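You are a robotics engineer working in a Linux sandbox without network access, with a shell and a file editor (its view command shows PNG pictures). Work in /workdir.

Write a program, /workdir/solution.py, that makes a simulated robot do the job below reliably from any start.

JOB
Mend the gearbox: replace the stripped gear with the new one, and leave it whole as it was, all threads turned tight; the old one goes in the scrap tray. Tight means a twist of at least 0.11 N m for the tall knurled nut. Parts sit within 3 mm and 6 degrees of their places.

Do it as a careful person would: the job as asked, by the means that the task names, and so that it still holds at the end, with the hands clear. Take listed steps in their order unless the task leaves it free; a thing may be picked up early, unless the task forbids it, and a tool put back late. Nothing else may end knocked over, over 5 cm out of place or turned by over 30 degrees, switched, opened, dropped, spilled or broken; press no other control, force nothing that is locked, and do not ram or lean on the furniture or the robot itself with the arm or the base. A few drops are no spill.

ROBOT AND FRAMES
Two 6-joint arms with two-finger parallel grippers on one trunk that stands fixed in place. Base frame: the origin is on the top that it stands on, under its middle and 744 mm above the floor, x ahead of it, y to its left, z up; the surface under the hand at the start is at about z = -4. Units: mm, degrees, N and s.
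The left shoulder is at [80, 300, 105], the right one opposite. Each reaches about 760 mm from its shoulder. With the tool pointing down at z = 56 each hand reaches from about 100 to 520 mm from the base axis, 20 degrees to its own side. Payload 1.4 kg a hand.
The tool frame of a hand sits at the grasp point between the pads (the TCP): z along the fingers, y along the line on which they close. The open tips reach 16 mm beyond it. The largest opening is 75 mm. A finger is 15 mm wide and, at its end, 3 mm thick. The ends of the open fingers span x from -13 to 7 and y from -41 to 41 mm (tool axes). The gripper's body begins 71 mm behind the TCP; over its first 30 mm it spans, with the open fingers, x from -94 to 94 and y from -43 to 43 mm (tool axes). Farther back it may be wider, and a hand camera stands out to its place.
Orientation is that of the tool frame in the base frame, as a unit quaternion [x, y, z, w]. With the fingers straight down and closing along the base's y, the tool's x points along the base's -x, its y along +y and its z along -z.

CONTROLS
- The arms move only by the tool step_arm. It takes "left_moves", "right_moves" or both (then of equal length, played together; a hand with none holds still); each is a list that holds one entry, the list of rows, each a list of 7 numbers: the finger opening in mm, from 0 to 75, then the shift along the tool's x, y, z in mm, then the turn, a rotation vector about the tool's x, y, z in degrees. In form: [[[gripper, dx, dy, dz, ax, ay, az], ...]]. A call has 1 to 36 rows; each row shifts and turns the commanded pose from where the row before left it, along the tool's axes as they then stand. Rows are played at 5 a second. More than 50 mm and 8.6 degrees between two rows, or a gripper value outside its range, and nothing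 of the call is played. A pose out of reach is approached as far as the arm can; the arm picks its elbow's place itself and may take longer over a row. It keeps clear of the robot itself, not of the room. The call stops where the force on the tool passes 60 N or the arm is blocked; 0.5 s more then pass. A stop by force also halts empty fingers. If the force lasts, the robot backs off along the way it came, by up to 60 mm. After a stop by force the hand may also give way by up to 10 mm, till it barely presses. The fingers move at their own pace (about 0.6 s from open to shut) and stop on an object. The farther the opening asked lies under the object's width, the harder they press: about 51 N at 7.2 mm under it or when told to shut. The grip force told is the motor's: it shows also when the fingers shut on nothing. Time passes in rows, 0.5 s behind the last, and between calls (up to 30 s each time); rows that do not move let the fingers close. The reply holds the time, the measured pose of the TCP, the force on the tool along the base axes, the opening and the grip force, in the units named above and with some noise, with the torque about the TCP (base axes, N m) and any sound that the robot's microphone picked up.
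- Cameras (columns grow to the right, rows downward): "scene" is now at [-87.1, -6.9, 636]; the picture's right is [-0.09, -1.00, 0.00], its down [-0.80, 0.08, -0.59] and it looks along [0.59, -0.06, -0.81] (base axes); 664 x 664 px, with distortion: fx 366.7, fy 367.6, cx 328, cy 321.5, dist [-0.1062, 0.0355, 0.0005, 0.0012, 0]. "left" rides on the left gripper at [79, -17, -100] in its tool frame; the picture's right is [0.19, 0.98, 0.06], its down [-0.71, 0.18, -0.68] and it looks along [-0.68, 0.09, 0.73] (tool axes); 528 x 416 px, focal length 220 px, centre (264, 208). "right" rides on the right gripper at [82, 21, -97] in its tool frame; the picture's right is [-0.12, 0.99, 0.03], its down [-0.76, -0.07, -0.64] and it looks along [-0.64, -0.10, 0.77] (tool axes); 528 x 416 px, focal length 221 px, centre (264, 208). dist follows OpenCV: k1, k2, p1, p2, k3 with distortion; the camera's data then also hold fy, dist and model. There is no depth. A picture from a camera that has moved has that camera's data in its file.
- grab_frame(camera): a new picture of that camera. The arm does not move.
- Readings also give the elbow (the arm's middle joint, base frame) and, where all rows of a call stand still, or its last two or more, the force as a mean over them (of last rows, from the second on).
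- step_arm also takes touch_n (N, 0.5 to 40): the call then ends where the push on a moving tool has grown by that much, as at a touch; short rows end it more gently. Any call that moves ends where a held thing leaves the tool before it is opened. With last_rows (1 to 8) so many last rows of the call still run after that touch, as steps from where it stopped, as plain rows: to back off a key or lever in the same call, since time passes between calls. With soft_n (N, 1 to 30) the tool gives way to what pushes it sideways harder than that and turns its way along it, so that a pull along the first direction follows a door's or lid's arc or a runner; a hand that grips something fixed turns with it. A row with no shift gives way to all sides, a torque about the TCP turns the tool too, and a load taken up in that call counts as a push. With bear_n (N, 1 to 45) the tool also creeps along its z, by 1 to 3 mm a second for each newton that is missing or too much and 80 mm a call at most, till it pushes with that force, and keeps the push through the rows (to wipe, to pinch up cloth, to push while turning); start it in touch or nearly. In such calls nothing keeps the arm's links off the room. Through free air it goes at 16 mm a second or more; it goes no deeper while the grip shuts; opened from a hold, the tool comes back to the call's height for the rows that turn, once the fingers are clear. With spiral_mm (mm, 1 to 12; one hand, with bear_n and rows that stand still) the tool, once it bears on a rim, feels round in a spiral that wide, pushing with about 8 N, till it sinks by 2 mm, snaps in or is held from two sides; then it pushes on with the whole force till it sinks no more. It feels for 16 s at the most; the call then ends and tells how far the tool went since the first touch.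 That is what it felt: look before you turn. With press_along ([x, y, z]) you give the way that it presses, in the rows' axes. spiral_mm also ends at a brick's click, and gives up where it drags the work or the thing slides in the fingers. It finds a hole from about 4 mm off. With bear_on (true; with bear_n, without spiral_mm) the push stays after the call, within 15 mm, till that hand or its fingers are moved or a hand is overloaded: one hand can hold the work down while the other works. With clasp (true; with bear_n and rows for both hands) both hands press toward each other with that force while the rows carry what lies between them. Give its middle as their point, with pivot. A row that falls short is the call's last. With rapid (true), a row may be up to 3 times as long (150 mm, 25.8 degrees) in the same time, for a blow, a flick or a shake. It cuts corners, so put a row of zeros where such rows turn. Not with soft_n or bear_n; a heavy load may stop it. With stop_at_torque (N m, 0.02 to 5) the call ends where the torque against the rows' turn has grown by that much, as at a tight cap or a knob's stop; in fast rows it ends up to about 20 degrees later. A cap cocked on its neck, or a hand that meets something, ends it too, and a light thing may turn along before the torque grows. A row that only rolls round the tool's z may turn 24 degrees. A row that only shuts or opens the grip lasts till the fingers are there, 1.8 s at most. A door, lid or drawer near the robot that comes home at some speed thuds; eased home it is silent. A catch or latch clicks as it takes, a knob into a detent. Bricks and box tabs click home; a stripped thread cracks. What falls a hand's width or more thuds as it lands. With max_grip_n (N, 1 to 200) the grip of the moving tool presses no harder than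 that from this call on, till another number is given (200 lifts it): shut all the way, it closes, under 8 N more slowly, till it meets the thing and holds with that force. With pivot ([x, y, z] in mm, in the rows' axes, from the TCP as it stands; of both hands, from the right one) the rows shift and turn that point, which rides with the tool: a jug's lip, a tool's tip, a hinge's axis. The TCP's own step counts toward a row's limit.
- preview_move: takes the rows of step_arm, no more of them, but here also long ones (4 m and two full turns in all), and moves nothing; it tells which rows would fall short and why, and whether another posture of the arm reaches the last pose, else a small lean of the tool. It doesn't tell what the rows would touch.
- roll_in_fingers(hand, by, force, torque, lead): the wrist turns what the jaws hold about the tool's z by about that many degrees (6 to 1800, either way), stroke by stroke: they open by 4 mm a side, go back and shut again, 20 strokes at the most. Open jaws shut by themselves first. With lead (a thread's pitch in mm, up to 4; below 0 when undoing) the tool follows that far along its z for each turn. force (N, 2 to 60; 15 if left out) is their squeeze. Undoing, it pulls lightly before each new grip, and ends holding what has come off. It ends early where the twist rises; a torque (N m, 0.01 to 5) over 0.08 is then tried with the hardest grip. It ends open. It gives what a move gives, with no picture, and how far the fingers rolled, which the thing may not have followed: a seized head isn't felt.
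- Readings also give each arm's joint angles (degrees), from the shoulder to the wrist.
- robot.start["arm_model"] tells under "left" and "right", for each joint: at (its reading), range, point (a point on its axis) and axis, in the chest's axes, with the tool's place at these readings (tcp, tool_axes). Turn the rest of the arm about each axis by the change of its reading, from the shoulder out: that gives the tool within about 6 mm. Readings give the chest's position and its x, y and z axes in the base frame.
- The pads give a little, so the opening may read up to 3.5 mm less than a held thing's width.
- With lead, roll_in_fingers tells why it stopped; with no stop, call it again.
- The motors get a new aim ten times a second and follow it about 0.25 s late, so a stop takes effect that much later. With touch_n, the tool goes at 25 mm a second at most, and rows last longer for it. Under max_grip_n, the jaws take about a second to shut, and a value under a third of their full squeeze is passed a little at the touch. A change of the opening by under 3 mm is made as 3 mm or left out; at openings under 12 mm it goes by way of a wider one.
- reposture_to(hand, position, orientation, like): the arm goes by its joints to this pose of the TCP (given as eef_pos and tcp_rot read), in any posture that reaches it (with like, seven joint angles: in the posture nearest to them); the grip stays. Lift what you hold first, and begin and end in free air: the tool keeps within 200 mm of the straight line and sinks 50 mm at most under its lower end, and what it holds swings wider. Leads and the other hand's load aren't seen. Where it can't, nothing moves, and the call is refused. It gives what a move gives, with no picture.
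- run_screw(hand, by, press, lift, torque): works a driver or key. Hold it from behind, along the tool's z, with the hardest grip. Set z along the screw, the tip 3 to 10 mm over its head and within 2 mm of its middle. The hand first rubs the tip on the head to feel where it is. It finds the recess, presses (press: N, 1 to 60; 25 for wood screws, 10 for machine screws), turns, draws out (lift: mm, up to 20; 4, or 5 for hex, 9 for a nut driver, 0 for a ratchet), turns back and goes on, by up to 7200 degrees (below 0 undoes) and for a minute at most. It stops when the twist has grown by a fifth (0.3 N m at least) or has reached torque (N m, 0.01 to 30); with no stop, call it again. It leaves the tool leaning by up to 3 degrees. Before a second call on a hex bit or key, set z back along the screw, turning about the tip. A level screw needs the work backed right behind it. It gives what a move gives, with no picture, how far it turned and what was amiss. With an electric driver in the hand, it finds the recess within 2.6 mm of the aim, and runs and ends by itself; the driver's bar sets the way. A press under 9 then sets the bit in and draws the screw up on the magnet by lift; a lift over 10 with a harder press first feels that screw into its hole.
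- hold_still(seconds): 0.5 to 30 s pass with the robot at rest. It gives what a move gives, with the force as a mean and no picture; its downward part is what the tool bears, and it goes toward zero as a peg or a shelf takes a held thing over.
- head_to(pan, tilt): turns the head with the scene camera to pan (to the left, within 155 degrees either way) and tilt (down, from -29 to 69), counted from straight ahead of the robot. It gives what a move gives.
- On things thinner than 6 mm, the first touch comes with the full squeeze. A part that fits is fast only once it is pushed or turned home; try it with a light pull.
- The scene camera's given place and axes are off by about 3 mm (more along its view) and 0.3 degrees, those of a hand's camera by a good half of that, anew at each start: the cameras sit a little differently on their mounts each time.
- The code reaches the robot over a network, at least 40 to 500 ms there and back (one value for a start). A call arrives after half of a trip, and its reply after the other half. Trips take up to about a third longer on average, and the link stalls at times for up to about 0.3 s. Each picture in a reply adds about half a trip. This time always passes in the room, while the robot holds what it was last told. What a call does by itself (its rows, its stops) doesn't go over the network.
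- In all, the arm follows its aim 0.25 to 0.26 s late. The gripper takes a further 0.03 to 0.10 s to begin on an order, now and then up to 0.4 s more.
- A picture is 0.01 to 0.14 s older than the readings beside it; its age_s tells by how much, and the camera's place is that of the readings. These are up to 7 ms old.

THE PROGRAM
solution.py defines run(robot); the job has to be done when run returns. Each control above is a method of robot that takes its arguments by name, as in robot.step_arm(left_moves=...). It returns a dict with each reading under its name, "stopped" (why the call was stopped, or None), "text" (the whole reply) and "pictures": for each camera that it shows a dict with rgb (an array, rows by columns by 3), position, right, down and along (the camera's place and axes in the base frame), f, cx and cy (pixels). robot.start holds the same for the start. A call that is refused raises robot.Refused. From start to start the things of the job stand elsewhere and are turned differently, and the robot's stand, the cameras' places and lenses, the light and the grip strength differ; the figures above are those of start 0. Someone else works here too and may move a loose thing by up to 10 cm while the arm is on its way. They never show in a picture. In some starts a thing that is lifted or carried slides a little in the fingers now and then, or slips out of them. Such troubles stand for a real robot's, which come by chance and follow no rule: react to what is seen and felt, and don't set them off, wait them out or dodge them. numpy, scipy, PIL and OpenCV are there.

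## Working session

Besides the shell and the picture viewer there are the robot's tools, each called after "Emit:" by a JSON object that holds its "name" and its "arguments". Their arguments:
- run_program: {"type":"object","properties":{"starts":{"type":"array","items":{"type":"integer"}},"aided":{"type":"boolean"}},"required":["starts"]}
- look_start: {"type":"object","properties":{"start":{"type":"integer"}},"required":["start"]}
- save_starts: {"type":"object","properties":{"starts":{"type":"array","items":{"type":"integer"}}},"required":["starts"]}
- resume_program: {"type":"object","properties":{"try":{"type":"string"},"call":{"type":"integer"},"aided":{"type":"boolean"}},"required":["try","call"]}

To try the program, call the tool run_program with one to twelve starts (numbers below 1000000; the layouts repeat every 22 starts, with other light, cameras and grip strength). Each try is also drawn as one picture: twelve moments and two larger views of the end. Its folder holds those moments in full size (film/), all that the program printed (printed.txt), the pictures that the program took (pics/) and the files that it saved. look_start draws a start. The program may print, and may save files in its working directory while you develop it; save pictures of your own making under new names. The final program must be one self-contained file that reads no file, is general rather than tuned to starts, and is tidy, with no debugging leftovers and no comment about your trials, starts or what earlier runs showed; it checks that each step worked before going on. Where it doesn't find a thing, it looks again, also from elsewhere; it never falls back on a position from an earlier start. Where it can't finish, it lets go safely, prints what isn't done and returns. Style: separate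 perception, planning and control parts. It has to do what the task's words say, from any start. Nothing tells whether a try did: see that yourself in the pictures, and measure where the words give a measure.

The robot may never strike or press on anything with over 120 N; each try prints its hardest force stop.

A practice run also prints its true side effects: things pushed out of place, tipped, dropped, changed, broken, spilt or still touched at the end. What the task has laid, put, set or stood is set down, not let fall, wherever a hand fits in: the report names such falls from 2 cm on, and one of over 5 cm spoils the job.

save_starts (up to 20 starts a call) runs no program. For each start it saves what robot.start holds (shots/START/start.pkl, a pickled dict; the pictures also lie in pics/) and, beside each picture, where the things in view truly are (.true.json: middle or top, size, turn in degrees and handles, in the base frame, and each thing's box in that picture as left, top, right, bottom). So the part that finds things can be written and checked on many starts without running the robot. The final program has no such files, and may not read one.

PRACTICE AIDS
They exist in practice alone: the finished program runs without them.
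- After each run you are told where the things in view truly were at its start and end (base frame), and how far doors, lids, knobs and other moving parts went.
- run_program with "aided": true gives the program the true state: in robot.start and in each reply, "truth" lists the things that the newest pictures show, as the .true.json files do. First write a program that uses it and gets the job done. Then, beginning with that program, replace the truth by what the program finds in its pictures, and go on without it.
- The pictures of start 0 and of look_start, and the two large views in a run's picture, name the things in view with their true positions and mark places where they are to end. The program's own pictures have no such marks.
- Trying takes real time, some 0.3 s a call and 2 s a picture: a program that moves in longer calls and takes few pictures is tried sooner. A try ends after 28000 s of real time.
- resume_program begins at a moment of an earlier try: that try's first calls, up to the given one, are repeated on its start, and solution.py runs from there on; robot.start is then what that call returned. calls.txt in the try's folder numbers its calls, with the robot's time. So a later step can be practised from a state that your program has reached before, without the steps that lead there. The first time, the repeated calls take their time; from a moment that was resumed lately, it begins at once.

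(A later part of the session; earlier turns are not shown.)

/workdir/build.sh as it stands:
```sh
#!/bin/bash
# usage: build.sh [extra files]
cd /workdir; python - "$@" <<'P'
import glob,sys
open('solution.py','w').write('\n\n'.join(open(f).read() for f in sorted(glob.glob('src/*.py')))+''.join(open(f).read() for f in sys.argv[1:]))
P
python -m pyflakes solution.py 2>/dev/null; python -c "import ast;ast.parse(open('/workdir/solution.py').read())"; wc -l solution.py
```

Emit:
{"name": "run_program", "arguments": {"starts": [66,8,11,16,37,40,41,42,43,44,45,48], "aided": true}}

```text
start 66: the program ran to its end; ended at 998 s after 815 calls; force stops 0; side effects: none; picture: runs/023_start66/film.png
truly, at the start (base frame, mm): new gear middle [262.0, -15.0, 7.0], turned 78.0 degrees; gearbox lid middle [326.0, 124.0, 75.0], turned -96.0 degrees; tall knurled nut middle [332.0, 169.0, 78.0], turned -96.0 degrees; tall knurled nut middle [321.0, 79.0, 78.0], turned -96.0 degrees; scrap top [388.0, -29.0, 0.0], turned 103.0 degrees; scrap tray middle [388.0, -29.0, 9.0], turned 103.0 degrees; gearbox leaflet middle [614.0, 94.0, 124.0], turned -86.0 degrees
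truly, at the end (base frame, mm): gearbox lid middle [327.0, 124.0, 75.0], turned -97.0 degrees; tall knurled nut middle [332.0, 169.0, 78.0], turned 48.0 degrees; tall knurled nut middle [321.0, 79.0, 78.0], turned 110.0 degrees; stripped gear middle [387.0, -31.0, 11.0], turned 84.0 degrees; scrap top [388.0, -29.0, 0.0], turned 103.0 degrees; scrap tray middle [388.0, -29.0, 9.0], turned 103.0 degrees
Trouble: the held thing left the tool.
Trouble: the held thing left the tool.
The inner nut is tight, at 0.39 N m.
The outer nut is tight, at 0.24 N m.
The gearbox is mended.

start 8: the program ran to its end; ended at 999 s after 797 calls; force stops 0; side effects: none; picture: runs/023_start8/film.png
truly, at the start (base frame, mm): new gear middle [172.0, -117.0, 2.0], turned -82.0 degrees; gearbox lid middle [255.0, 15.0, 72.0], turned -94.0 degrees; tall knurled nut middle [258.0, 62.0, 75.0], turned -94.0 degrees; tall knurled nut middle [251.0, -31.0, 76.0], turned -153.0 degrees; scrap top [290.0, -179.0, -6.0], turned 18.0 degrees; scrap tray middle [290.0, -179.0, 4.0], turned 18.0 degrees; gearbox leaflet middle [522.0, -49.0, 118.0], turned -103.0 degrees
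truly, at the end (base frame, mm): gearbox lid middle [255.0, 16.0, 72.0], turned -94.0 degrees; tall knurled nut middle [258.0, 62.0, 75.0], turned -141.0 degrees; tall knurled nut middle [251.0, -31.0, 75.0], turned 173.0 degrees; stripped gear middle [291.0, -180.0, 6.0], turned 138.0 degrees; scrap top [290.0, -179.0, -6.0], turned 18.0 degrees; scrap tray middle [290.0, -179.0, 4.0], turned 18.0 degrees; gearbox leaflet middle [522.0, -49.0, 118.0], turned -103.0 degrees
Trouble: the held thing left the tool.
Trouble: the held thing left the tool.
The inner nut is tight, at 0.25 N m.
The outer nut is tight, at 0.27 N m.
The gearbox is mended.

start 11: the program ran to its end; ended at 1044 s after 894 calls; force stops 0; side effects: none; picture: runs/023_start11/film.png
truly, at the start (base frame, mm): new gear middle [209.0, 88.0, 10.0], turned 0.0 degrees; gearbox lid middle [332.0, 87.0, 79.0], turned -94.0 degrees; tall knurled nut middle [335.0, 134.0, 82.0], turned -94.0 degrees; tall knurled nut middle [329.0, 41.0, 84.0], turned 109.0 degrees; scrap top [330.0, -128.0, 2.0], turned -133.0 degrees; scrap tray middle [330.0, -128.0, 12.0], turned -133.0 degrees; gearbox leaflet middle [604.0, -26.0, 135.0], turned -88.0 degrees
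truly, at the end (base frame, mm): gearbox lid middle [331.0, 88.0, 79.0], turned -94.0 degrees; tall knurled nut middle [335.0, 134.0, 82.0], turned -95.0 degrees; tall knurled nut middle [329.0, 41.0, 82.0], turned 149.0 degrees; stripped gear middle [331.0, -125.0, 14.0], turned -14.0 degrees; scrap top [330.0, -128.0, 2.0], turned -133.0 degrees; scrap tray middle [330.0, -128.0, 12.0], turned -133.0 degrees
Trouble: the held thing left the tool.
Trouble: the held thing left the tool.
The inner nut is tight, at 0.42 N m.
The outer nut is tight, at 0.42 N m.
The gearbox is mended.

start 16: the program ran to its end; ended at 1388 s after 881 calls; force stops 0; side effects: none; picture: runs/023_start16/film.png
truly, at the start (base frame, mm): new gear middle [180.0, 75.0, 6.0], turned -126.0 degrees; gearbox lid middle [267.0, 126.0, 78.0], turned -85.0 degrees; tall knurled nut middle [262.0, 174.0, 81.0], turned 38.0 degrees; tall knurled nut middle [271.0, 79.0, 81.0], turned -85.0 degrees; scrap top [272.0, -48.0, -2.0], turned -98.0 degrees; gearbox leaflet middle [537.0, 199.0, 118.0], turned -93.0 degrees; scrap tray middle [272.0, -48.0, 8.0], turned -98.0 degrees
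truly, at the end (base frame, mm): gearbox lid middle [266.0, 126.0, 78.0], turned -85.0 degrees; tall knurled nut middle [262.0, 174.0, 81.0], turned -69.0 degrees; tall knurled nut middle [271.0, 79.0, 81.0], turned 9.0 degrees; stripped gear middle [273.0, -47.0, 10.0], turned -98.0 degrees; scrap top [272.0, -48.0, -2.0], turned -98.0 degrees; gearbox leaflet middle [537.0, 199.0, 118.0], turned -93.0 degrees; scrap tray middle [272.0, -48.0, 8.0], turned -98.0 degrees
Trouble: the held thing left the tool.
The inner nut is tight, at 0.25 N m.
Trouble: the held thing left the tool.
The outer nut is tight, at 0.22 N m.
The gearbox is mended.

start 37: the program ran to its end; ended at 1354 s after 921 calls; force stops 0; side effects: none; picture: runs/023_start37/film.png
truly, at the start (base frame, mm): new gear middle [167.0, -6.0, 8.0], turned -28.0 degrees; gearbox lid middle [232.0, 113.0, 80.0], turned -85.0 degrees; tall knurled nut middle [228.0, 161.0, 82.0], turned -85.0 degrees; tall knurled nut middle [237.0, 66.0, 82.0], turned -85.0 degrees; scrap top [305.0, -20.0, 0.0], turned -82.0 degrees; gearbox leaflet middle [507.0, 102.0, 125.0], turned -93.0 degrees; scrap tray middle [305.0, -20.0, 9.0], turned -82.0 degrees
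truly, at the end (base frame, mm): gearbox lid middle [232.0, 113.0, 79.0], turned -85.0 degrees; tall knurled nut middle [228.0, 161.0, 82.0], turned 7.0 degrees; tall knurled nut middle [237.0, 66.0, 82.0], turned 56.0 degrees; stripped gear middle [305.0, -20.0, 12.0], turned -132.0 degrees; scrap top [305.0, -20.0, 0.0], turned -82.0 degrees; gearbox leaflet middle [507.0, 102.0, 125.0], turned -93.0 degrees; scrap tray middle [305.0, -20.0, 9.0], turned -82.0 degrees
Trouble: the held thing left the tool.
The inner nut is tight, at 0.24 N m.
Trouble: the held thing left the tool.
The outer nut is tight, at 0.25 N m.
The gearbox is mended.

start 40: the program ran to its end; ended at 609 s after 488 calls; force stops 0; side effects: sg worn was dropped, not set down; picture: runs/023_start40/film.png
truly, at the start (base frame, mm): new gear middle [187.0, 34.0, 9.0], turned -142.0 degrees; gearbox lid middle [300.0, 90.0, 76.0], turned -93.0 degrees; tall knurled nut middle [302.0, 135.0, 81.0], turned 176.0 degrees; tall knurled nut middle [297.0, 45.0, 81.0], turned -135.0 degrees; scrap top [286.0, -58.0, 2.0], turned -94.0 degrees; scrap tray middle [286.0, -58.0, 12.0], turned -94.0 degrees; gearbox leaflet middle [545.0, 36.0, 133.0], turned -108.0 degrees
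truly, at the end (base frame, mm): new gear middle [187.0, 34.0, 9.0], turned -142.0 degrees; gearbox lid middle [190.0, 138.0, 12.0], turned -63.0 degrees; tall knurled nut middle [129.0, -9.0, 11.0], turned -111.0 degrees; tall knurled nut middle [174.0, -57.0, 11.0], turned -59.0 degrees; stripped gear middle [317.0, 22.0, 27.0], turned -175.0 degrees; scrap top [296.0, -49.0, 2.0], turned -94.0 degrees; scrap tray middle [296.0, -49.0, 12.0], turned -94.0 degrees; gearbox leaflet middle [545.0, 36.0, 133.0], turned -108.0 degrees
Trouble: the held thing left the tool.
Trouble: the held thing left the tool.
Trouble: the fingers met something on their way to the stripped gear.
Trouble: the fingers met something on their way to the stripped gear.
Trouble: the fingers met something on their way to the stripped gear.
Trouble: the fingers met something on their way to the stripped gear.
Trouble: no hand gets at the stripped gear.
Not done: scrap the stripped gear, fit the new gear, fit the lid, screw on the inner nut, screw on the outer nut.

start 41: the program ran to its end; ended at 1317 s after 957 calls; force stops 0; side effects: none; picture: runs/023_start41/film.png
truly, at the start (base frame, mm): new gear middle [265.0, 194.0, 4.0], turned 51.0 degrees; gearbox lid middle [251.0, 45.0, 73.0], turned -129.0 degrees; tall knurled nut middle [280.0, 81.0, 77.0], turned -40.0 degrees; tall knurled nut middle [222.0, 10.0, 77.0], turned 72.0 degrees; scrap top [108.0, -126.0, -3.0], turned 82.0 degrees; scrap tray middle [108.0, -126.0, 7.0], turned 82.0 degrees; gearbox leaflet middle [491.0, -81.0, 128.0], turned -138.0 degrees
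truly, at the end (base frame, mm): gearbox lid middle [251.0, 46.0, 73.0], turned -129.0 degrees; tall knurled nut middle [222.0, 10.0, 76.0], turned -165.0 degrees; tall knurled nut middle [280.0, 81.0, 76.0], turned -101.0 degrees; stripped gear middle [109.0, -128.0, 8.0], turned -76.0 degrees; scrap top [108.0, -126.0, -3.0], turned 82.0 degrees; scrap tray middle [108.0, -126.0, 7.0], turned 82.0 degrees; gearbox leaflet middle [491.0, -81.0, 128.0], turned -138.0 degrees
Trouble: the held thing left the tool.
Trouble: the held thing left the tool.
Trouble: the fingers met something on their way to the inner nut.
The inner nut is tight, at 0.33 N m.
Trouble: the outer nut isn't where it should be.
The outer nut is tight, at 0.23 N m.
The gearbox is mended.

start 42: the program ran to its end; ended at 1634 s after 1227 calls; force stops 0; side effects: none; picture: runs/023_start42/film.png
truly, at the start (base frame, mm): new gear middle [414.0, 143.0, 7.0], turned -37.0 degrees; gearbox lid middle [314.0, 29.0, 78.0], turned -84.0 degrees; tall knurled nut middle [309.0, 76.0, 81.0], turned -84.0 degrees; tall knurled nut middle [319.0, -18.0, 81.0], turned -84.0 degrees; scrap top [434.0, -152.0, -1.0], turned -70.0 degrees; scrap tray middle [434.0, -152.0, 8.0], turned -70.0 degrees; gearbox leaflet middle [619.0, 103.0, 127.0], turned -79.0 degrees
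truly, at the end (base frame, mm): gearbox lid middle [314.0, 28.0, 78.0], turned 97.0 degrees; tall knurled nut middle [309.0, 76.0, 81.0], turned -127.0 degrees; tall knurled nut middle [319.0, -18.0, 81.0], turned -136.0 degrees; stripped gear middle [433.0, -152.0, 11.0], turned 1.0 degrees; scrap top [434.0, -152.0, -1.0], turned -70.0 degrees; scrap tray middle [434.0, -152.0, 8.0], turned -70.0 degrees
Trouble: the held thing left the tool.
Trouble: the lid isn't where it should be.
Trouble: the lid isn't where it should be.
The inner nut is tight, at 0.55 N m.
Trouble: the held thing left the tool.
The outer nut is tight, at 0.69 N m.
The gearbox is mended.

start 43: the program ran to its end; ended at 889 s after 731 calls; force stops 0; side effects: none; picture: runs/023_start43/film.png
truly, at the start (base frame, mm): new gear middle [230.0, -135.0, 2.0], turned -112.0 degrees; gearbox lid middle [280.0, 121.0, 69.0], turned -91.0 degrees; tall knurled nut middle [281.0, 166.0, 73.0], turned 14.0 degrees; tall knurled nut middle [280.0, 76.0, 73.0], turned 127.0 degrees; scrap top [318.0, -15.0, -6.0], turned 102.0 degrees; gearbox leaflet middle [517.0, 52.0, 117.0], turned -82.0 degrees; scrap tray middle [318.0, -15.0, 4.0], turned 102.0 degrees
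truly, at the end (base frame, mm): gearbox lid middle [280.0, 122.0, 69.0], turned -90.0 degrees; tall knurled nut middle [281.0, 166.0, 72.0], turned -167.0 degrees; tall knurled nut middle [280.0, 76.0, 72.0], turned 164.0 degrees; stripped gear middle [318.0, -13.0, 6.0], turned -127.0 degrees; scrap top [318.0, -15.0, -6.0], turned 102.0 degrees; scrap tray middle [318.0, -15.0, 4.0], turned 102.0 degrees; gearbox leaflet middle [517.0, 52.0, 117.0], turned -82.0 degrees
Trouble: the held thing left the tool.
Trouble: the held thing left the tool.
The inner nut is tight, at 0.41 N m.
The outer nut is tight, at 0.39 N m.
The gearbox is mended.

start 44: the program ran to its end; ended at 1143 s after 971 calls; force stops 0; side effects: none; picture: runs/023_start44/film.png
truly, at the start (base frame, mm): new gear middle [262.0, -15.0, 7.0], turned 78.0 degrees; gearbox lid middle [326.0, 124.0, 75.0], turned -96.0 degrees; tall knurled nut middle [332.0, 169.0, 78.0], turned -96.0 degrees; tall knurled nut middle [321.0, 79.0, 78.0], turned -96.0 degrees; scrap top [388.0, -29.0, 0.0], turned 103.0 degrees; scrap tray middle [388.0, -29.0, 9.0], turned 103.0 degrees; gearbox leaflet middle [614.0, 94.0, 124.0], turned -86.0 degrees
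truly, at the end (base frame, mm): gearbox lid middle [325.0, 123.0, 75.0], turned -96.0 degrees; tall knurled nut middle [332.0, 169.0, 78.0], turned 76.0 degrees; tall knurled nut middle [321.0, 79.0, 78.0], turned -5.0 degrees; stripped gear middle [389.0, -29.0, 11.0], turned 160.0 degrees; scrap top [388.0, -29.0, 0.0], turned 103.0 degrees; scrap tray middle [388.0, -29.0, 9.0], turned 103.0 degrees
Trouble: the held thing left the tool.
Trouble: the held thing left the tool.
The inner nut is tight, at 0.27 N m.
Trouble: the outer nut isn't where it should be.
Trouble: the fingers met something on their way to the outer nut.
Trouble: the fingers met something on their way to the outer nut.
The outer nut is tight, at 0.20 N m.
The gearbox is mended.

start 45: the program ran to its end; ended at 1070 s after 792 calls; force stops 0; side effects: none; picture: runs/023_start45/film.png
truly, at the start (base frame, mm): new gear middle [214.0, -42.0, 9.0], turned 79.0 degrees; gearbox lid middle [325.0, 55.0, 80.0], turned -91.0 degrees; tall knurled nut middle [326.0, 102.0, 84.0], turned 52.0 degrees; tall knurled nut middle [324.0, 7.0, 84.0], turned 138.0 degrees; scrap top [380.0, -131.0, 1.0], turned -148.0 degrees; scrap tray middle [380.0, -131.0, 10.0], turned -148.0 degrees; gearbox leaflet middle [586.0, 149.0, 123.0], turned -93.0 degrees
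truly, at the end (base frame, mm): gearbox lid middle [325.0, 55.0, 80.0], turned -91.0 degrees; tall knurled nut middle [326.0, 102.0, 83.0], turned -102.0 degrees; tall knurled nut middle [324.0, 7.0, 83.0], turned 82.0 degrees; stripped gear middle [383.0, -133.0, 13.0], turned 132.0 degrees; scrap top [380.0, -131.0, 1.0], turned -148.0 degrees; scrap tray middle [380.0, -131.0, 10.0], turned -148.0 degrees; gearbox leaflet middle [586.0, 149.0, 123.0], turned -93.0 degrees
Trouble: the held thing left the tool.
Trouble: the held thing left the tool.
The inner nut is tight, at 0.31 N m.
The outer nut is tight, at 0.39 N m.
The gearbox is mended.

start 48: the program ran to its end; ended at 1257 s after 957 calls; force stops 0; side effects: none; picture: runs/023_start48/film.png
truly, at the start (base frame, mm): new gear middle [217.0, 112.0, 6.0], turned 177.0 degrees; gearbox lid middle [289.0, 142.0, 78.0], turned -87.0 degrees; tall knurled nut middle [287.0, 189.0, 82.0], turned 153.0 degrees; tall knurled nut middle [292.0, 94.0, 82.0], turned 94.0 degrees; scrap top [369.0, 4.0, -2.0], turned -163.0 degrees; gearbox leaflet middle [589.0, 135.0, 125.0], turned -88.0 degrees; scrap tray middle [369.0, 4.0, 8.0], turned -163.0 degrees
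truly, at the end (base frame, mm): gearbox lid middle [289.0, 143.0, 77.0], turned -88.0 degrees; tall knurled nut middle [287.0, 189.0, 80.0], turned 115.0 degrees; tall knurled nut middle [292.0, 94.0, 80.0], turned -131.0 degrees; stripped gear middle [369.0, 4.0, 10.0], turned -96.0 degrees; scrap top [369.0, 4.0, -2.0], turned -163.0 degrees; scrap tray middle [369.0, 4.0, 8.0], turned -163.0 degrees; gearbox leaflet middle [589.0, 135.0, 125.0], turned -88.0 degrees
Trouble: the held thing left the tool.
Trouble: the stripped gear isn't in the tray.
Trouble: the fingers didn't close on the stripped gear.
Trouble: the held thing left the tool.
The inner nut is tight, at 0.29 N m.
The outer nut is tight, at 0.20 N m.
The gearbox is mended.
```

```bash
cd /workdir && ./build.sh && wc -l solution.py && awk 'length>101' solution.py && ls runs | tail -15 && wc -l src/*
```

```text
2214 solution.py
2214 solution.py
        """A joint that has turned may rest anywhere in its play, and other postures err otherwise."""
    """The allowed option whose price plus its cost is lowest, or None; from (price, option) pairs."""
            drawn = [end + (arm.tucked - end) * [0, 1, 1, 1, 1, 0] * retreat for end in (first, last)]
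022_start86
022_start87
022_start88
023_start11
023_start16
023_start37
023_start40
023_start41
023_start42
023_start43
023_start44
023_start45
023_start48
023_start66
023_start8
   256 src/10_geometry.py
    75 src/20_models.py
   158 src/25_bench.py
   235 src/30_vision.py
   125 src/40_survey.py
   130 src/45_parts.py
   132 src/50_kinematics.py
    46 src/55_tracking.py
   345 src/60_planning.py
   191 src/70_arm.py
   174 src/75_scout.py
   285 src/80_skills.py
    38 src/90_job.py
  2190 total
```

```bash
cd /workdir && cat src/90_job.py src/80_skills.py
```

```text
# =====================================================================================
# The job
# =====================================================================================


def attempt(mechanic, action, *arguments, tries=6):
    """Carry out a step, starting it anew after trouble; tells whether it worked."""
    for index in range(tries):
        try:
            if index:
                mechanic.recover()
            action(*arguments)
            return True
        except Trouble as trouble:
            print(f"Trouble: {trouble}.")
    return False


def run(robot):
    try:
        link = Link(robot)
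        bench = survey(link)
    except Trouble as trouble:
        print(f"Nothing is done: {trouble}.")
        return
    mechanic = Mechanic(link, bench)
    steps = [("find", mechanic.scout.find, bench.new_gear),
             *(("take off", mechanic.take_off, part) for part in (*bench.nuts, bench.lid)),
             ("scrap", mechanic.scrap, bench.old_gear),
             ("fit", mechanic.fit, bench.new_gear),
             ("fit", mechanic.fit, bench.lid),
             *(("screw on", mechanic.screw_on, nut) for nut in bench.nuts[::-1])]
    while steps and attempt(mechanic, *steps[0][1:]):
        steps.pop(0)
    undone = [f"{verb} the {part.name}" for verb, _, part in steps]
    if not attempt(mechanic, mechanic.leave):
        undone.append("take the hands clear")
    print(f"Not done: {', '.join(undone)}." if undone else "The gearbox is mended.")
# =====================================================================================
# Control: handling the parts
# =====================================================================================

# Where to try a part that doesn't go on its pin, along the tool's x and y.
PECKS = [(0, 0), (0, 0), (2, 0), (-2, 0), (0, 2), (0, -2), (3.8, 0), (0, 0), (-3.8, 0),
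         (2.4, 2), (-2.4, 2), (2.4, -2), (-2.4, -2)]


class TwistGauge:
    """Tells a nut's twist from the wrist's own drag and from the noise of the readings."""

    TIGHT, NOISE = 0.11, 0.06  # N m

    def __init__(self):
        self.readings, self.firm = [0.05], []

    def note(self, torque):
        twist = torque - min(np.median(self.readings), 0.08)
        self.readings.append(torque)
        if twist > self.TIGHT + self.NOISE:
            self.firm.append(twist)

    @property
    def tight(self):
        return len(self.firm) >= 3 or max(self.firm, default=0) > 3 * self.TIGHT


class Mechanic:
    """Takes, puts, fits and turns the parts, and checks each time that it worked."""

    def __init__(self, link, bench):
        self.bench = bench
        self.planner = Planner(bench, link.arms)
        self.scout = Scout(link, bench, self.planner)

    @property
    def arm(self):
        return self.scout.arm

    def _close_on(self, part, grip):
        self.arm.grip(0)
        if not -4.5 < self.arm.width - width_in(part, grip) < 3:
            self.arm.grip(opening_for(part, grip))
            part.lose()
            raise Trouble(f"the fingers didn't close on the {part.name}")

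    def _choose_hand(self, part, target, rise):
        """Put the best arm to work. A plan made before its hand was calibrated is made anew."""
        plan = self.planner.grasp(part, target, self.arm, rise)
        if plan is None:
            part.lose()
            raise Trouble(f"no hand gets at the {part.name}")
        sure = plan[0].calibrated
        self.scout.use(plan[0])
        return plan if sure else self._choose_hand(part, target, rise)

    def take(self, part, target=None, rise=0.0):
        """Pick a part up, if possible with a grip that can bring it to the target."""
        self.scout.find(part)
        arm, grip = self._choose_hand(part, target, rise)
        back = Pose(p=-Z * (22 if lean_of(grip) <= SQUARE else 32))
        self.scout.travel(part.pose @ grip @ back)
        if part.state == SEATED:
            self.scout.look()
        else:
            part.put(LOOSE, self.scout.confirm(part, doubt_of(3, 0.4, 0.2, 3)))
            if np.linalg.norm(arm.aim.change_to(part.pose @ grip @ back)) > 5:
                self.scout.use(arm)
                self.scout.travel(part.pose @ grip @ back)
        arm.grip(opening_for(part, grip))
        arm.settle(part.pose @ grip @ Pose(p=-13 * Z), within=1)
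        arm.move(part.pose @ grip, step=3, free=False)
        if np.linalg.norm(arm.tool.p - arm.aim.p) > 4:
            part.lose()
            raise Trouble(f"the fingers met something on their way to the {part.name}")
        arm.settle(part.pose @ grip, within=0.5, tries=4)
        self._close_on(part, grip)
        lift = part.pin + 12 if part.state == SEATED else 14
        along_pads = (arm.tool.inv(part.pose(grip.p))) * [1, 0, 1]
        part.put(HELD, arm.tool @ grip.inv.shifted(along_pads), arm)
        arm.move(arm.aim.shifted(Z * lift), step=3, free=False)

    def _let_go(self, part, state):
        arm = self.arm
        arm.relax()
        opening = opening_for(part, part.place.inv)
        part.put(state, part.pose)
        arm.grip(opening)
        arm.move((arm.aim @ Pose(p=-16 * Z)).shifted(8 * Z), step=4)

    def _stand(self, part, pose):
        """Lower a held part till the ground under this pose bears it, and let go."""
        tool = pose @ part.place.inv
        self.arm.move(tool.shifted(Z * 12))
        self.arm.settle(tool.shifted(Z * 12), within=1, tries=3)
        if not -12 < self.arm.lower(tool) < 11:
            self.bench.floor_plan.shun(pose.p)
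            raise Trouble(f"the {part.name} didn't meet the ground where it should")
        stands = tilt_of(pose) < 1
        self._let_go(part, LOOSE if stands else LOST)
        if stands:
            part.put(LOOSE, upright(part.pose.p, heading(part.pose.R @ X)))
            part.put(LOOSE, self.scout.confirm(part, doubt_of(2, 0.4, 0.2, 2)))

    def park(self, part, next_arm=None):
        """Stand a part on the table, as near upright as the grip allows."""
        if part.state != HELD:
            self.take(part)
        pose = self.planner.parking(self.arm, part, part.place.inv, next_arm or self.arm)
        if pose is None:
            raise Trouble(f"there is no room on the table for the {part.name}")
        self.scout.travel((pose @ part.place.inv).shifted(Z * 16))
        self.scout.check_hold(part)
        self._stand(part, pose)

    def _fetch(self, part, target, rise):
        """Get a part into a hand that can have it at the target; returns the pose for it there."""
        for _ in range(6):
            if part.state != HELD:
                self.take(part, target(), rise)
            pose = self.planner.placing(self.arm, part, part.place.inv, target(), rise)
            if pose is not None:
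                return pose
            self.park(part, min(self.planner.arms,
                                key=lambda arm: level_distance(arm.chain.base, target().p)))
        raise Trouble(f"no grip on the {part.name} brings it to its place")

    def scrap(self, part):
        """Lay a part in the middle of the tray."""
        bench = self.bench
        pose = self._fetch(part, lambda: bench.tray.pose.shifted(Z * TRAY_FLOOR), 0)
        self.scout.travel((pose @ part.place.inv).shifted(Z * (TRAY_RIM + 15)))
        if not shows_tray(self.scout.check_hold(part), bench, [part.body(), bench.frame]):
            before = bench.tray.pose.p
            self.scout.find_tray()
            if level_distance(before, bench.tray.pose.p) > 6:
                raise Trouble("the scrap tray has been moved")
            self.scout.travel((pose @ part.place.inv).shifted(Z * (TRAY_RIM + 15)))
        self._stand(part, pose)
        if not bench.in_tray(part):
            raise Trouble(f"the {part.name} isn't in the tray")

    def fit(self, part):
        """Slip a part over its studs or its shaft."""
        self.scout.find(part)
        if part.state == SEATED:
            return
        spin = part.seat.inv @ self._fetch(part, lambda: part.seat, part.pin + 4)
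        spin, arm = Pose(spin.R), self.arm
        clear, slide = part.pin + 4, 3.0
        self.scout.travel((part.seat @ spin @ part.place.inv).shifted(Z * (clear + 9)))
        for peck in PECKS:
            self.scout.check_hold(part, slide)
            tool = part.seat @ spin @ part.place.inv
            tool = tool.shifted(tool.R[:, :2] @ peck * [1, 1, 0])
            arm.settle(tool.shifted(Z * clear))
            height = arm.lower(tool)
            if height < part.proud + 2.5:
                break
            arm.relax()
            arm.move(tool.shifted(Z * (height + part.pin - part.proud)), step=3, free=False)
            part.put(HELD, part.pose.shifted(Z * np.clip(part.pin - height, -8, 0)), arm)
            slide = 0.7 if height > part.pin - 2 else 4.0
        else:
            self.park(part)
            raise Trouble(f"the {part.name} doesn't go on")
        self._let_go(part, LOOSE)
        part.put(LOOSE, part.seat.shifted(Z * part.proud))
        pose = self.scout.confirm(part, doubt_of(0.7, 3, 1, 0.7))
        part.put(SEATED if part.is_on_its_pin(pose) else LOST, pose)
        if part.state != SEATED:
            raise Trouble(f"the {part.name} isn't down in its seat")

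    def _stand_over(self, nut, way):
        """Bring the open fingers over a nut; returns the grips of a stroke in that way."""
        self.scout.use(self.arm)
        stance = self.planner.stance(nut, self.arm)
        if stance is None:
            raise Trouble(f"no hand can turn the {nut.name}")
        self.scout.use(stance[0])
        stroke = stance[1][::way]
        nut.place = Pose(p=Z * np.clip(nut.place.p[2], 0, THREAD_LENGTH))
        self.scout.travel((nut.pose @ stroke[0]).shifted(Z * 22))
        self.scout.look()
        self.arm.grip(opening_for(nut, stroke[0]))
        self.arm.settle((nut.pose @ stroke[0]).shifted(Z * 13), within=1)
        return stroke

    def _take_hold(self, nut, stroke):
        self.arm.settle(nut.pose @ stroke[0], within=0.6, tries=5)
        self._close_on(nut, stroke[0])

    def _turn(self, nut, grips, way, push):
        """Turn a nut through these grips, following its thread."""
        poses = []
        for grip in grips:
            height = nut.place.p[2] + way * PITCH * ROLLS.step / 360
            nut.place = Pose(p=Z * np.clip(height, 0, THREAD_LENGTH))
            poses.append(nut.pose @ grip)
        self.arm.go_through(poses, push=push, free=False)

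    def _release(self, nut, stroke):
        self.arm.follow([self.arm.target], free=False)
        self.arm.grip(opening_for(nut, stroke[0]))

    def _go_back(self, nut, stroke):
        self._release(nut, stroke)
        self.arm.go_through([nut.pose @ grip for grip in stroke[-2::-1]])

    def unscrew(self, nut):
        """Turn a nut, pulling lightly, till it comes off its stud."""
        stroke = self._stand_over(nut, 1)
        arm = self.arm
        for _ in range(0, 12 * 360, (len(stroke) - 1) * ROLLS.step):
            self._take_hold(nut, stroke)
            self._turn(nut, stroke + stroke[-1:], 1, push=-7)
            if (arm.tool.p - arm.aim.p)[2] > 5:
                nut.put(HELD, arm.tool @ stroke[-1].inv, arm)
                arm.target = arm.joints
                arm.move((nut.seat @ stroke[-1]).shifted(Z * (nut.pin + 16)), step=4)
                return
            self._go_back(nut, stroke)
        raise Trouble(f"the {nut.name} doesn't come off")

    def tighten(self, nut):
        """Turn a nut down till it has clearly taken more twist than is asked."""
        stroke = self._stand_over(nut, -1)
        arm, gauge = self.arm, TwistGauge()
        for _ in range(0, 12 * 360, (len(stroke) - 1) * ROLLS.step):
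            self._take_hold(nut, stroke)
            ahead = stroke[1:]
            while ahead and not gauge.tight:
                self._turn(nut, ahead[:2], -1, push=4)
                gauge.note(arm.torque[2])
                ahead = ahead[2:]
            if gauge.tight:
                break
            self._go_back(nut, stroke)
        self._release(nut, stroke)
        arm.move(arm.aim.shifted(Z * 24), step=4)
        height = nut.seat.inv(self.scout.confirm(nut, doubt_of(0.5, 3, 0.5, 0.5)).p)[2]
        if not gauge.tight or height > THREAD_LENGTH - 1:
            raise Trouble(f"the {nut.name} isn't tight on the lid")
        print(f"The {nut.name} is tight, at {np.median(gauge.firm):.2f} N m.")

    def take_off(self, part):
        """Take a part off the gearbox, and stand it on the table."""
        self.scout.find(part)
        if part.state == SEATED and isinstance(part, Nut):
            self.unscrew(part)
        for _ in range(6):
            self.scout.find(part)
            if (part.state == LOOSE and tilt_of(part.pose) < 6
                    and self.bench.frame.gap_to(part.body()) > 8):
                return
            self.park(part)
        raise Trouble(f"the {part.name} doesn't stay upright")

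    def screw_on(self, nut):
        self.fit(nut)
        self.tighten(nut)

    def recover(self):
        """After trouble: see whether the load is still there, and back away from the work."""
        arm, load = self.arm, self.bench.load_of(self.arm)
        arm.relax()
        if load and arm.width < width_in(load, load.place.inv) - 6:
            load.lose()
        elif not load and arm.opening == 0:
            arm.grip(round(arm.width) + SPARE_OPENING)
        try:
            rise = np.clip(self.bench.table + 150 - arm.aim.p[2], 0, 25)
            arm.move(arm.aim.shifted(Z * rise), free=False)
        except OutOfReach:
            arm.move(arm.aim.shifted(30 * unit(arm.rest.p - arm.aim.p)), free=False)
        if not self.bench.load_of(arm):
            arm.grip(max(arm.opening, 30))

    def leave(self):
        """Put down what is held, and take the hands clear."""
        load = self.bench.load_of(self.arm)
        if load:
            self.park(load)
        self.scout.withdraw()
```

```bash
cd /workdir && cat src/60_planning.py
```

```text
# =====================================================================================
# Planning
# =====================================================================================
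# A grip is the tool's pose in a part's frame. Its lean is about the line on which the
# fingers close, so the pads stay flat on the part. A roll counts from the way to the arm's base.

DOWN = np.diag([1.0, -1, -1])
WIDE_OPEN, SPARE_OPENING = 75, 13
ROLLS = range(-119, 120, 17)  # out of step with the knurls, over which the twist ripples
SQUARE = 25   # a grip that leans no more than this will do to fit a part
DETOUR = 20   # the cost of having to put a part down on its way
SIDEWAYS = 360  # the arms hide what lies beyond them, so the hands stay within this y


def grip_on(part, azimuth, lean):
    R = turn(Z * azimuth) @ DOWN @ turn(Y * lean)
    return Pose(R, part.handle(R @ Z)[0] * part.bench.scale - R @ Z * (TIP - PAD))


def lean_of(tool):
    return angle_between(tool.R @ Z, -Z)


def width_in(part, grip):
    by_the_ends = abs(grip.R[2, 1]) > 0.7
    return (2 * part.middle if by_the_ends else part.handle(grip.R @ Z)[1]) * part.bench.scale


def opening_for(part, grip):
    return round(width_in(part, grip) + SPARE_OPENING)


def roll_of(arm, tool):
    return wrap(heading(tool.R @ Y) + 90 - heading(arm.chain.base - tool.p))


def spins(part, pose):
    """All the ways of having a part at a pose that look alike."""
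    return [pose @ upright((0, 0, 0), yaw) for yaw in (range(0, 360, 20) if part.round else [0])]


def penalty(value, least, ample):
    return np.inf if value < least else 2 * (max(ample - value, 0) / (ample - least)) ** 2


def stretch(arm, point):
    """The price of working far out, where an arm is less sure."""
    return np.clip((level_distance(point, arm.chain.base) - 440) / 20, 0, 5)


def cheapest(options, cost_of, allowed, patience=40):
    """The allowed option whose price plus its cost is lowest, or None; from (price, option) pairs."""
    least, best = np.inf, None
    for price, option in sorted(options, key=lambda entry: entry[0]):
        patience -= least < DETOUR
        if price + 0.1 > least or patience < 0:
            break
        total = price + cost_of(option)
        if total < least and allowed(option):
            least, best = total, option
    return best


def eased_joints(arm, tool, near=None):
    """Joint angles for a pose; where the wrist falls short of it, the fingers lean outward."""
    outward = np.cross(level(heading(tool.p - arm.chain.base)), Z)
    for _ in range(16):
        joints = arm.estimate.joints_for(tool, near)
        excess = 10 if joints is None else joints[3] - (arm.chain.high[3] - 2)
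        if excess < 0.2:
            break
        tool = tool.nudged(np.r_[0, 0, 0, outward * excess * 0.6])
    return joints


class Planner:
    """Chooses hands, grips, places and ways that the arms reach and that keep clear of things."""

    def __init__(self, bench, arms):
        self.bench, self.arms = bench, arms

    def _clearances(self, arm, joints, opening, without):
        """Gaps of the fingers and of the hand behind them, and the hand's gap to the robot."""
        bench, tool = self.bench, arm.estimate.true_tool(joints)
        tips, hand = Body(fingers(opening), tool), Body(PALM + CAMERA_AND_WRIST, tool)
        things = bench.things(without)
        gaps = [min(body.hull[:, 2].min() - bench.table + spare,
                    *(body.gap_to(thing) for thing in things))
                for body, spare in ((tips, 3), (hand, 3))]
        idle = next(Body(fingers(WIDE_OPEN) + hand.shapes, other.rest)
                    for other in self.arms if other is not arm)
        shoulder, elbow, wrist = arm.chain.forward(joints)[1][1:4]
        upper_arm, forearm = np.linspace(shoulder, elbow, 12), np.linspace(elbow, wrist, 12)
        own = min(np.linalg.norm(hand.hull - upper_arm[:, None], axis=2).min() - 40,
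                  bench.stand.distance(forearm).min() - 40,
                  SIDEWAYS - abs(tool.p[1]),
                  tips.gap_to(bench.stand) + 15,
                  hand.gap_to(bench.stand),
                  hand.gap_to(idle, 70) - 22)
        return *gaps, own

    def _from_strange(self, tool):
        """The hand's gap to things of unknown shape, which like the leaflet may lean back."""
        points = Body(PALM + CAMERA_AND_WRIST, tool).hull
        setback = 0.32 * (points[:, 2:] - self.bench.table) * unit(points * [1, 1, 0])
        return self.bench.floor_plan.from_strange(points - setback).min()

    def strain(self, arm, tool, opening, without=None, rise=0.0):
        """How awkward a pose is, from which the hand is to rise straight; infinite if impossible."""
        if not 120 < level_distance(tool.p, arm.chain.base) < 640:
            return np.inf
        joints = arm.estimate.joints_for(tool)
        room = arm.chain.room(joints)
        if rise and room > 0:
            raised = arm.estimate.joints_for(tool.shifted(Z * rise), joints)
            room = min(room, arm.chain.room(raised))
        if room < 2.5:
            return np.inf
        tips, hand, own = self._clearances(arm, joints, opening, without)
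        return (penalty(room, 2.5, 10) + penalty(tips, 0.5, 3) + 2 * penalty(hand, 3, 18)
                + 2 * penalty(own, 3, 28) + 4 * penalty(self._from_strange(tool), -5, 25))

    def placing(self, arm, part, grip, target, rise=0.0):
        """The best way for a part in this grip to be at a target, or None."""
        if lean_of(grip) > SQUARE + 8:
            return None
        options = [(abs(roll_of(arm, pose @ grip)) / 200, pose) for pose in spins(part, target)]
        return cheapest(
            [option for option in options if option[0] < 0.62],
            lambda pose: self.strain(arm, pose @ grip, opening_for(part, grip), part, rise),
            lambda pose: arm.admits(pose @ grip), patience=4)

    def _grips(self, part, pose, step=20):
        """Grips on a part at this pose that come from above, with the fingers closing level."""
        down, grips = pose.R.T @ -Z, []
        stands = tilt_of(pose) < 12
        for spin in range(0, 360, step if part.round else 180):
            azimuth = spin + (heading(down) if part.round else 0)
            ahead = grip_on(part, azimuth, 0).R.T @ down
            plumb = np.degrees(np.arctan2(ahead[0], ahead[2]))
            if abs(ahead[1]) < (0.25 if part.round else 0.65):
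                leans = range(-40, 41, 8) if stands else plumb + np.arange(-39, 40, 3)
                grips += [grip_on(part, azimuth, lean) for lean in leans]
        if isinstance(part, Nut) and abs(down[2]) < 0.3:
            grips += [grip_on(part, heading(down) + slant, 90) @ upright((0, 0, 0), roll)
                      for slant in range(-30, 31, 10) for roll in (-90, 90)]
        return grips

    def _tilted(self, grip, tilt):
        """The attitude that tilts a part so far the way that makes the tool lean less."""
        return turn(unit(np.cross(grip.R @ Z, -Z)) * tilt)

    def _standing_tilt(self, part, grip):
        """The least tilt at which the part can be let go to stand upright, or None."""
        hand = Body(PALM + CAMERA_AND_WRIST, grip).hull
        for tilt in np.linspace(0, part.topples, 5):
            if part.resting(self._tilted(grip, tilt), np.zeros(3))(hand)[:, 2].min() > 2.5:
                return tilt
        return None

    def grasp(self, part, target, active, rise=0.0):
        """The arm and the grip that bring a part to a target, or else to the table on its way."""
        pose, detours = part.pose, {}

        def cost(option):
            arm, grip = option
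            lift = part.pin + 4 if part.state == SEATED else 0
            strain = self.strain(arm, pose @ grip, opening_for(part, grip), part, lift)
            if strain == np.inf or target is None or lean_of(grip) > SQUARE:
                return strain
            kind = arm.side, round(grip.R[2, 0], 2), part.round or grip.R[1, 1] > 0
            if kind not in detours:
                placed = self.placing(arm, part, grip, target, rise)
                detours[kind] = DETOUR if placed is None else self.strain(
                    arm, placed @ grip, opening_for(part, grip), part, rise)
            return strain + detours[kind]

        unfit = {arm: 2 * (arm is not active) + stretch(arm, pose.p)
                 + stretch(arm, (target or pose).p) for arm in self.arms}

        def options(step):
            for grip in self._grips(part, pose, step):
                price = lean_of(grip) / 10
                if lean_of(grip) > SQUARE:
                    price += DETOUR * (3 if self._standing_tilt(part, grip) is None else 1)
                for arm in self.arms:
                    roll = abs(roll_of(arm, pose @ grip))
                    if roll < 135:
                        yield price + roll / 200 + unfit[arm], (arm, grip)

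        def allowed(option):
            return option[0].admits(pose @ option[1])

        return cheapest(options(20), cost, allowed) or cheapest(options(6), cost, allowed)

    def _free_spots(self, part, radius, arms, taken):
        """Spots on bare table that these arms reach, each with its price, the best first."""
        bench, plan = self.bench, self.bench.floor_plan
        spots = table_grid(15, bench.table, (60, WORK_X[1]), (-270, 271)).reshape(-1, 3)
        spots = spots[plan.bare_round(spots) > radius]
        room = plan.bare_round(spots)
        for body in bench.things(part)[1:] + taken:
            room = np.minimum(room, body.distance(spots + 2 * Z) - 15)
        price = (level_distance(spots, part.centre()) / 80 + np.maximum(radius + 25 - room, 0) / 20
                 + np.maximum(120 - plan.from_strange(spots), 0) / 40)
        usable = room > radius
        for arm in arms:
            reach = level_distance(spots, arm.chain.base)
            usable &= (reach > 195) & (reach < 440)
            price += (np.maximum(np.abs(reach - 310) - 70, 0) / 35) ** 2
        order = np.flatnonzero(usable)[np.argsort(price[usable])]
        return list(zip(price[order], spots[order]))

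    def parking(self, arm, part, grip, next_arm):
        """A pose at which to let go of a part on the table, for the next arm to take it from."""
        lid, taken, opening = self.bench.lid, [], opening_for(part, grip)
        if part is not lid and lid.state == self.bench.old_gear.state == SEATED:
            taken = [lid.body(lid.resting(lid.pose.R, spot))
                     for _, spot in self._free_spots(lid, lid.radius, [arm], [])[:1]]

        def options(tilt, radius):
            attitudes = [part.resting(turn(Z * yaw) @ self._tilted(grip, tilt), np.zeros(3))
                         for yaw in heading(part.pose.R @ X) + np.arange(0, 360, 30)]
            spots = self._free_spots(part, radius, [arm, next_arm], taken)
            for (price, spot), attitude in product(spots[:60] + spots[60::3], attitudes):
                roll = abs(roll_of(arm, attitude.shifted(spot) @ grip))
                if roll < 125 + tilt / 4:
                    yield price + roll / 150, attitude.shifted(spot)

        def cost(pose):
            strain, tilt = self.strain(arm, pose @ grip, opening, part), tilt_of(pose)
            if abs(tilt - part.rests[1]) > 0.5 or strain == np.inf:
                return strain
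            return strain + min([DETOUR] + [
                self.strain(next_arm, pose @ other, opening, part)
                for other in self._grips(part, pose)
                if lean_of(other) < tilt - 26 and self._standing_tilt(part, other) is not None])

        standing, lying = self._standing_tilt(part, grip), max(part.rests[1], lean_of(grip) - 32)
        for tilt, spare in product([lying] if standing is None else [standing, lying], (15, 0)):
            radius = part.radius + spare * (part.round + bool(tilt))
            pose = cheapest(options(tilt, radius), cost, lambda pose: arm.admits(pose @ grip))
            if pose is not None:
                break
        return pose

    def stance(self, nut, active):
        """The arm and a run of grips, turning anticlockwise, with which to turn a nut."""
        best = 60, None
        for arm in sorted(self.arms, key=lambda arm: arm is not active):
            home = heading(nut.seat.inv(arm.chain.base))
            for lean in (0, -6, -12, -18):
                price, run = 5 * abs(lean) + 80 * (arm is not active), []
                if ROLLS[-1] - ROLLS[0] + 120 - price <= best[0]:
                    break
                for roll in ROLLS:
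                    grip = grip_on(nut, home + roll, lean)
                    strain = self.strain(arm, nut.seat @ grip, opening_for(nut, grip), nut, nut.pin)
                    run = run + [grip] if strain < 6 else []
                    merit = (len(run) - 1) * ROLLS.step + 120 - price
                    if len(run) > 4 and merit > best[0]:
                        best = merit, (arm, run)
        return best[1]

    def nearer_arm(self, point, active):
        """The arm to work at a point: the active one, unless the other is much better placed."""
        def awkwardness(arm):
            reach = level_distance(point, arm.chain.base)
            return max(reach - 430, 160 - reach, 0) + 15 * (arm is not active)
        return min(self.arms, key=awkwardness)

    def lookouts(self, arm, point, height, count):
        """Poses of the open hand that look at a point from different sides, in a handy order."""
        def cost(pose):
            joints = eased_joints(arm, pose)
            if arm.chain.room(joints) < 1:
                return np.inf
            tool = arm.estimate.true_tool(joints)
            camera = tool @ arm.estimate.mount()
            screens = self.bench.frame, Body(fingers(WIDE_OPEN) + PALM, tool)
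            sees = angle_between(camera.R @ Z, point - camera.p) < 36 and not any(
                body.hides(camera.p, point[None], 3)[0] for body in screens)
            clear = sees and min(self._clearances(arm, joints, WIDE_OPEN, None)) > arm.margin
            return 0 if clear and self._from_strange(tool) > 12 else np.inf

        home, found = heading(arm.chain.base - point), {}
        above = point + level(home) * max(level_distance(point, arm.chain.base) - 430, 0)
        shifts = [np.zeros(3)] + [level(way) * far for far in (35, 70) for way in range(0, 360, 60)]
        for roll in (60, -60, 0, 100, -100, 30, -30):
            R = turn(Z * (home + roll)) @ DOWN
            pose = cheapest([(rise + np.linalg.norm(shift),
                              Pose(R, above + shift + Z * (height + rise) - 10 * R @ X))
                             for rise in (0, 25, 55, 95) for shift in shifts], cost, arm.admits)
            if pose is not None:
                found[roll] = arm.estimate.true_tool(eased_joints(arm, pose))
            if len(found) == count:
                break
        return [found[roll] for roll in sorted(found, reverse=bool(roll_of(arm, arm.aim) > 0))]

    def route(self, arm, goal):
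        """Joint angles that lead to a pose: up, across as low as is safe, and down.

        Where no straight way across is clear, the arm draws in to swing round."""
        bench, load, start = self.bench, self.bench.load_of(arm), arm.aim

        def lowest(tool):
            bodies = [Body(fingers(arm.opening) + PALM + CAMERA_AND_WRIST, tool)]
            bodies += [load.body(tool @ load.place)] if load else []
            return min(body.hull[:, 2].min() for body in bodies) - bench.table

        def ascent(tool, height):
            rise = max(height - lowest(tool), 0)
            return [eased_joints(arm, tool.shifted(Z * z))
                    for z in np.linspace(0, rise, int(np.ceil(rise / 16)) + 1)]

        def clearance(joints):
            gaps = list(self._clearances(arm, joints, arm.opening, None))
            tool = arm.estimate.true_tool(joints)
            if load:
                body = load.body(tool @ load.place)
                gaps += [body.gap_to(thing) for thing in bench.things() + [bench.stand]]
            return min(*gaps, max(self._from_strange(tool), 1))

        def crossing(first, last, retreat):
            drawn = [end + (arm.tucked - end) * [0, 1, 1, 1, 1, 0] * retreat for end in (first, last)]
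            path = [first]
            for corner in (*drawn, last):
                count = np.ceil(np.abs((corner - path[-1]) / [4, 4, 4, 6, 6, 14]).max())
                path += list(np.linspace(path[-1], corner, int(count) + 1)[1:])
            return path

        best = 0, None
        near = level_distance(start.p, goal.p) < 30
        for retreat, height in product((0, 0.4, 1), (0 if near else 42, 75, 105, 120, 140, 170)):
            if best[0] > (min(arm.margin, 5) if retreat else arm.margin):
                break
            up, down = ascent(start, height), ascent(goal, height)[::-1]
            if min(arm.chain.room(joints) for joints in up + down) < -3:
                continue
            across = crossing(up[-1], down[0], retreat)
            gaps = [clearance(joints) for joints in across]
            gap = min(gaps) if np.argmin(gaps) else max(gaps[0], 1)
            if gap > best[0] + (best[1] is not None):
                best = gap, up[1:] + across[1:] + down[1:] + down[-1:]
        return best[1]
```

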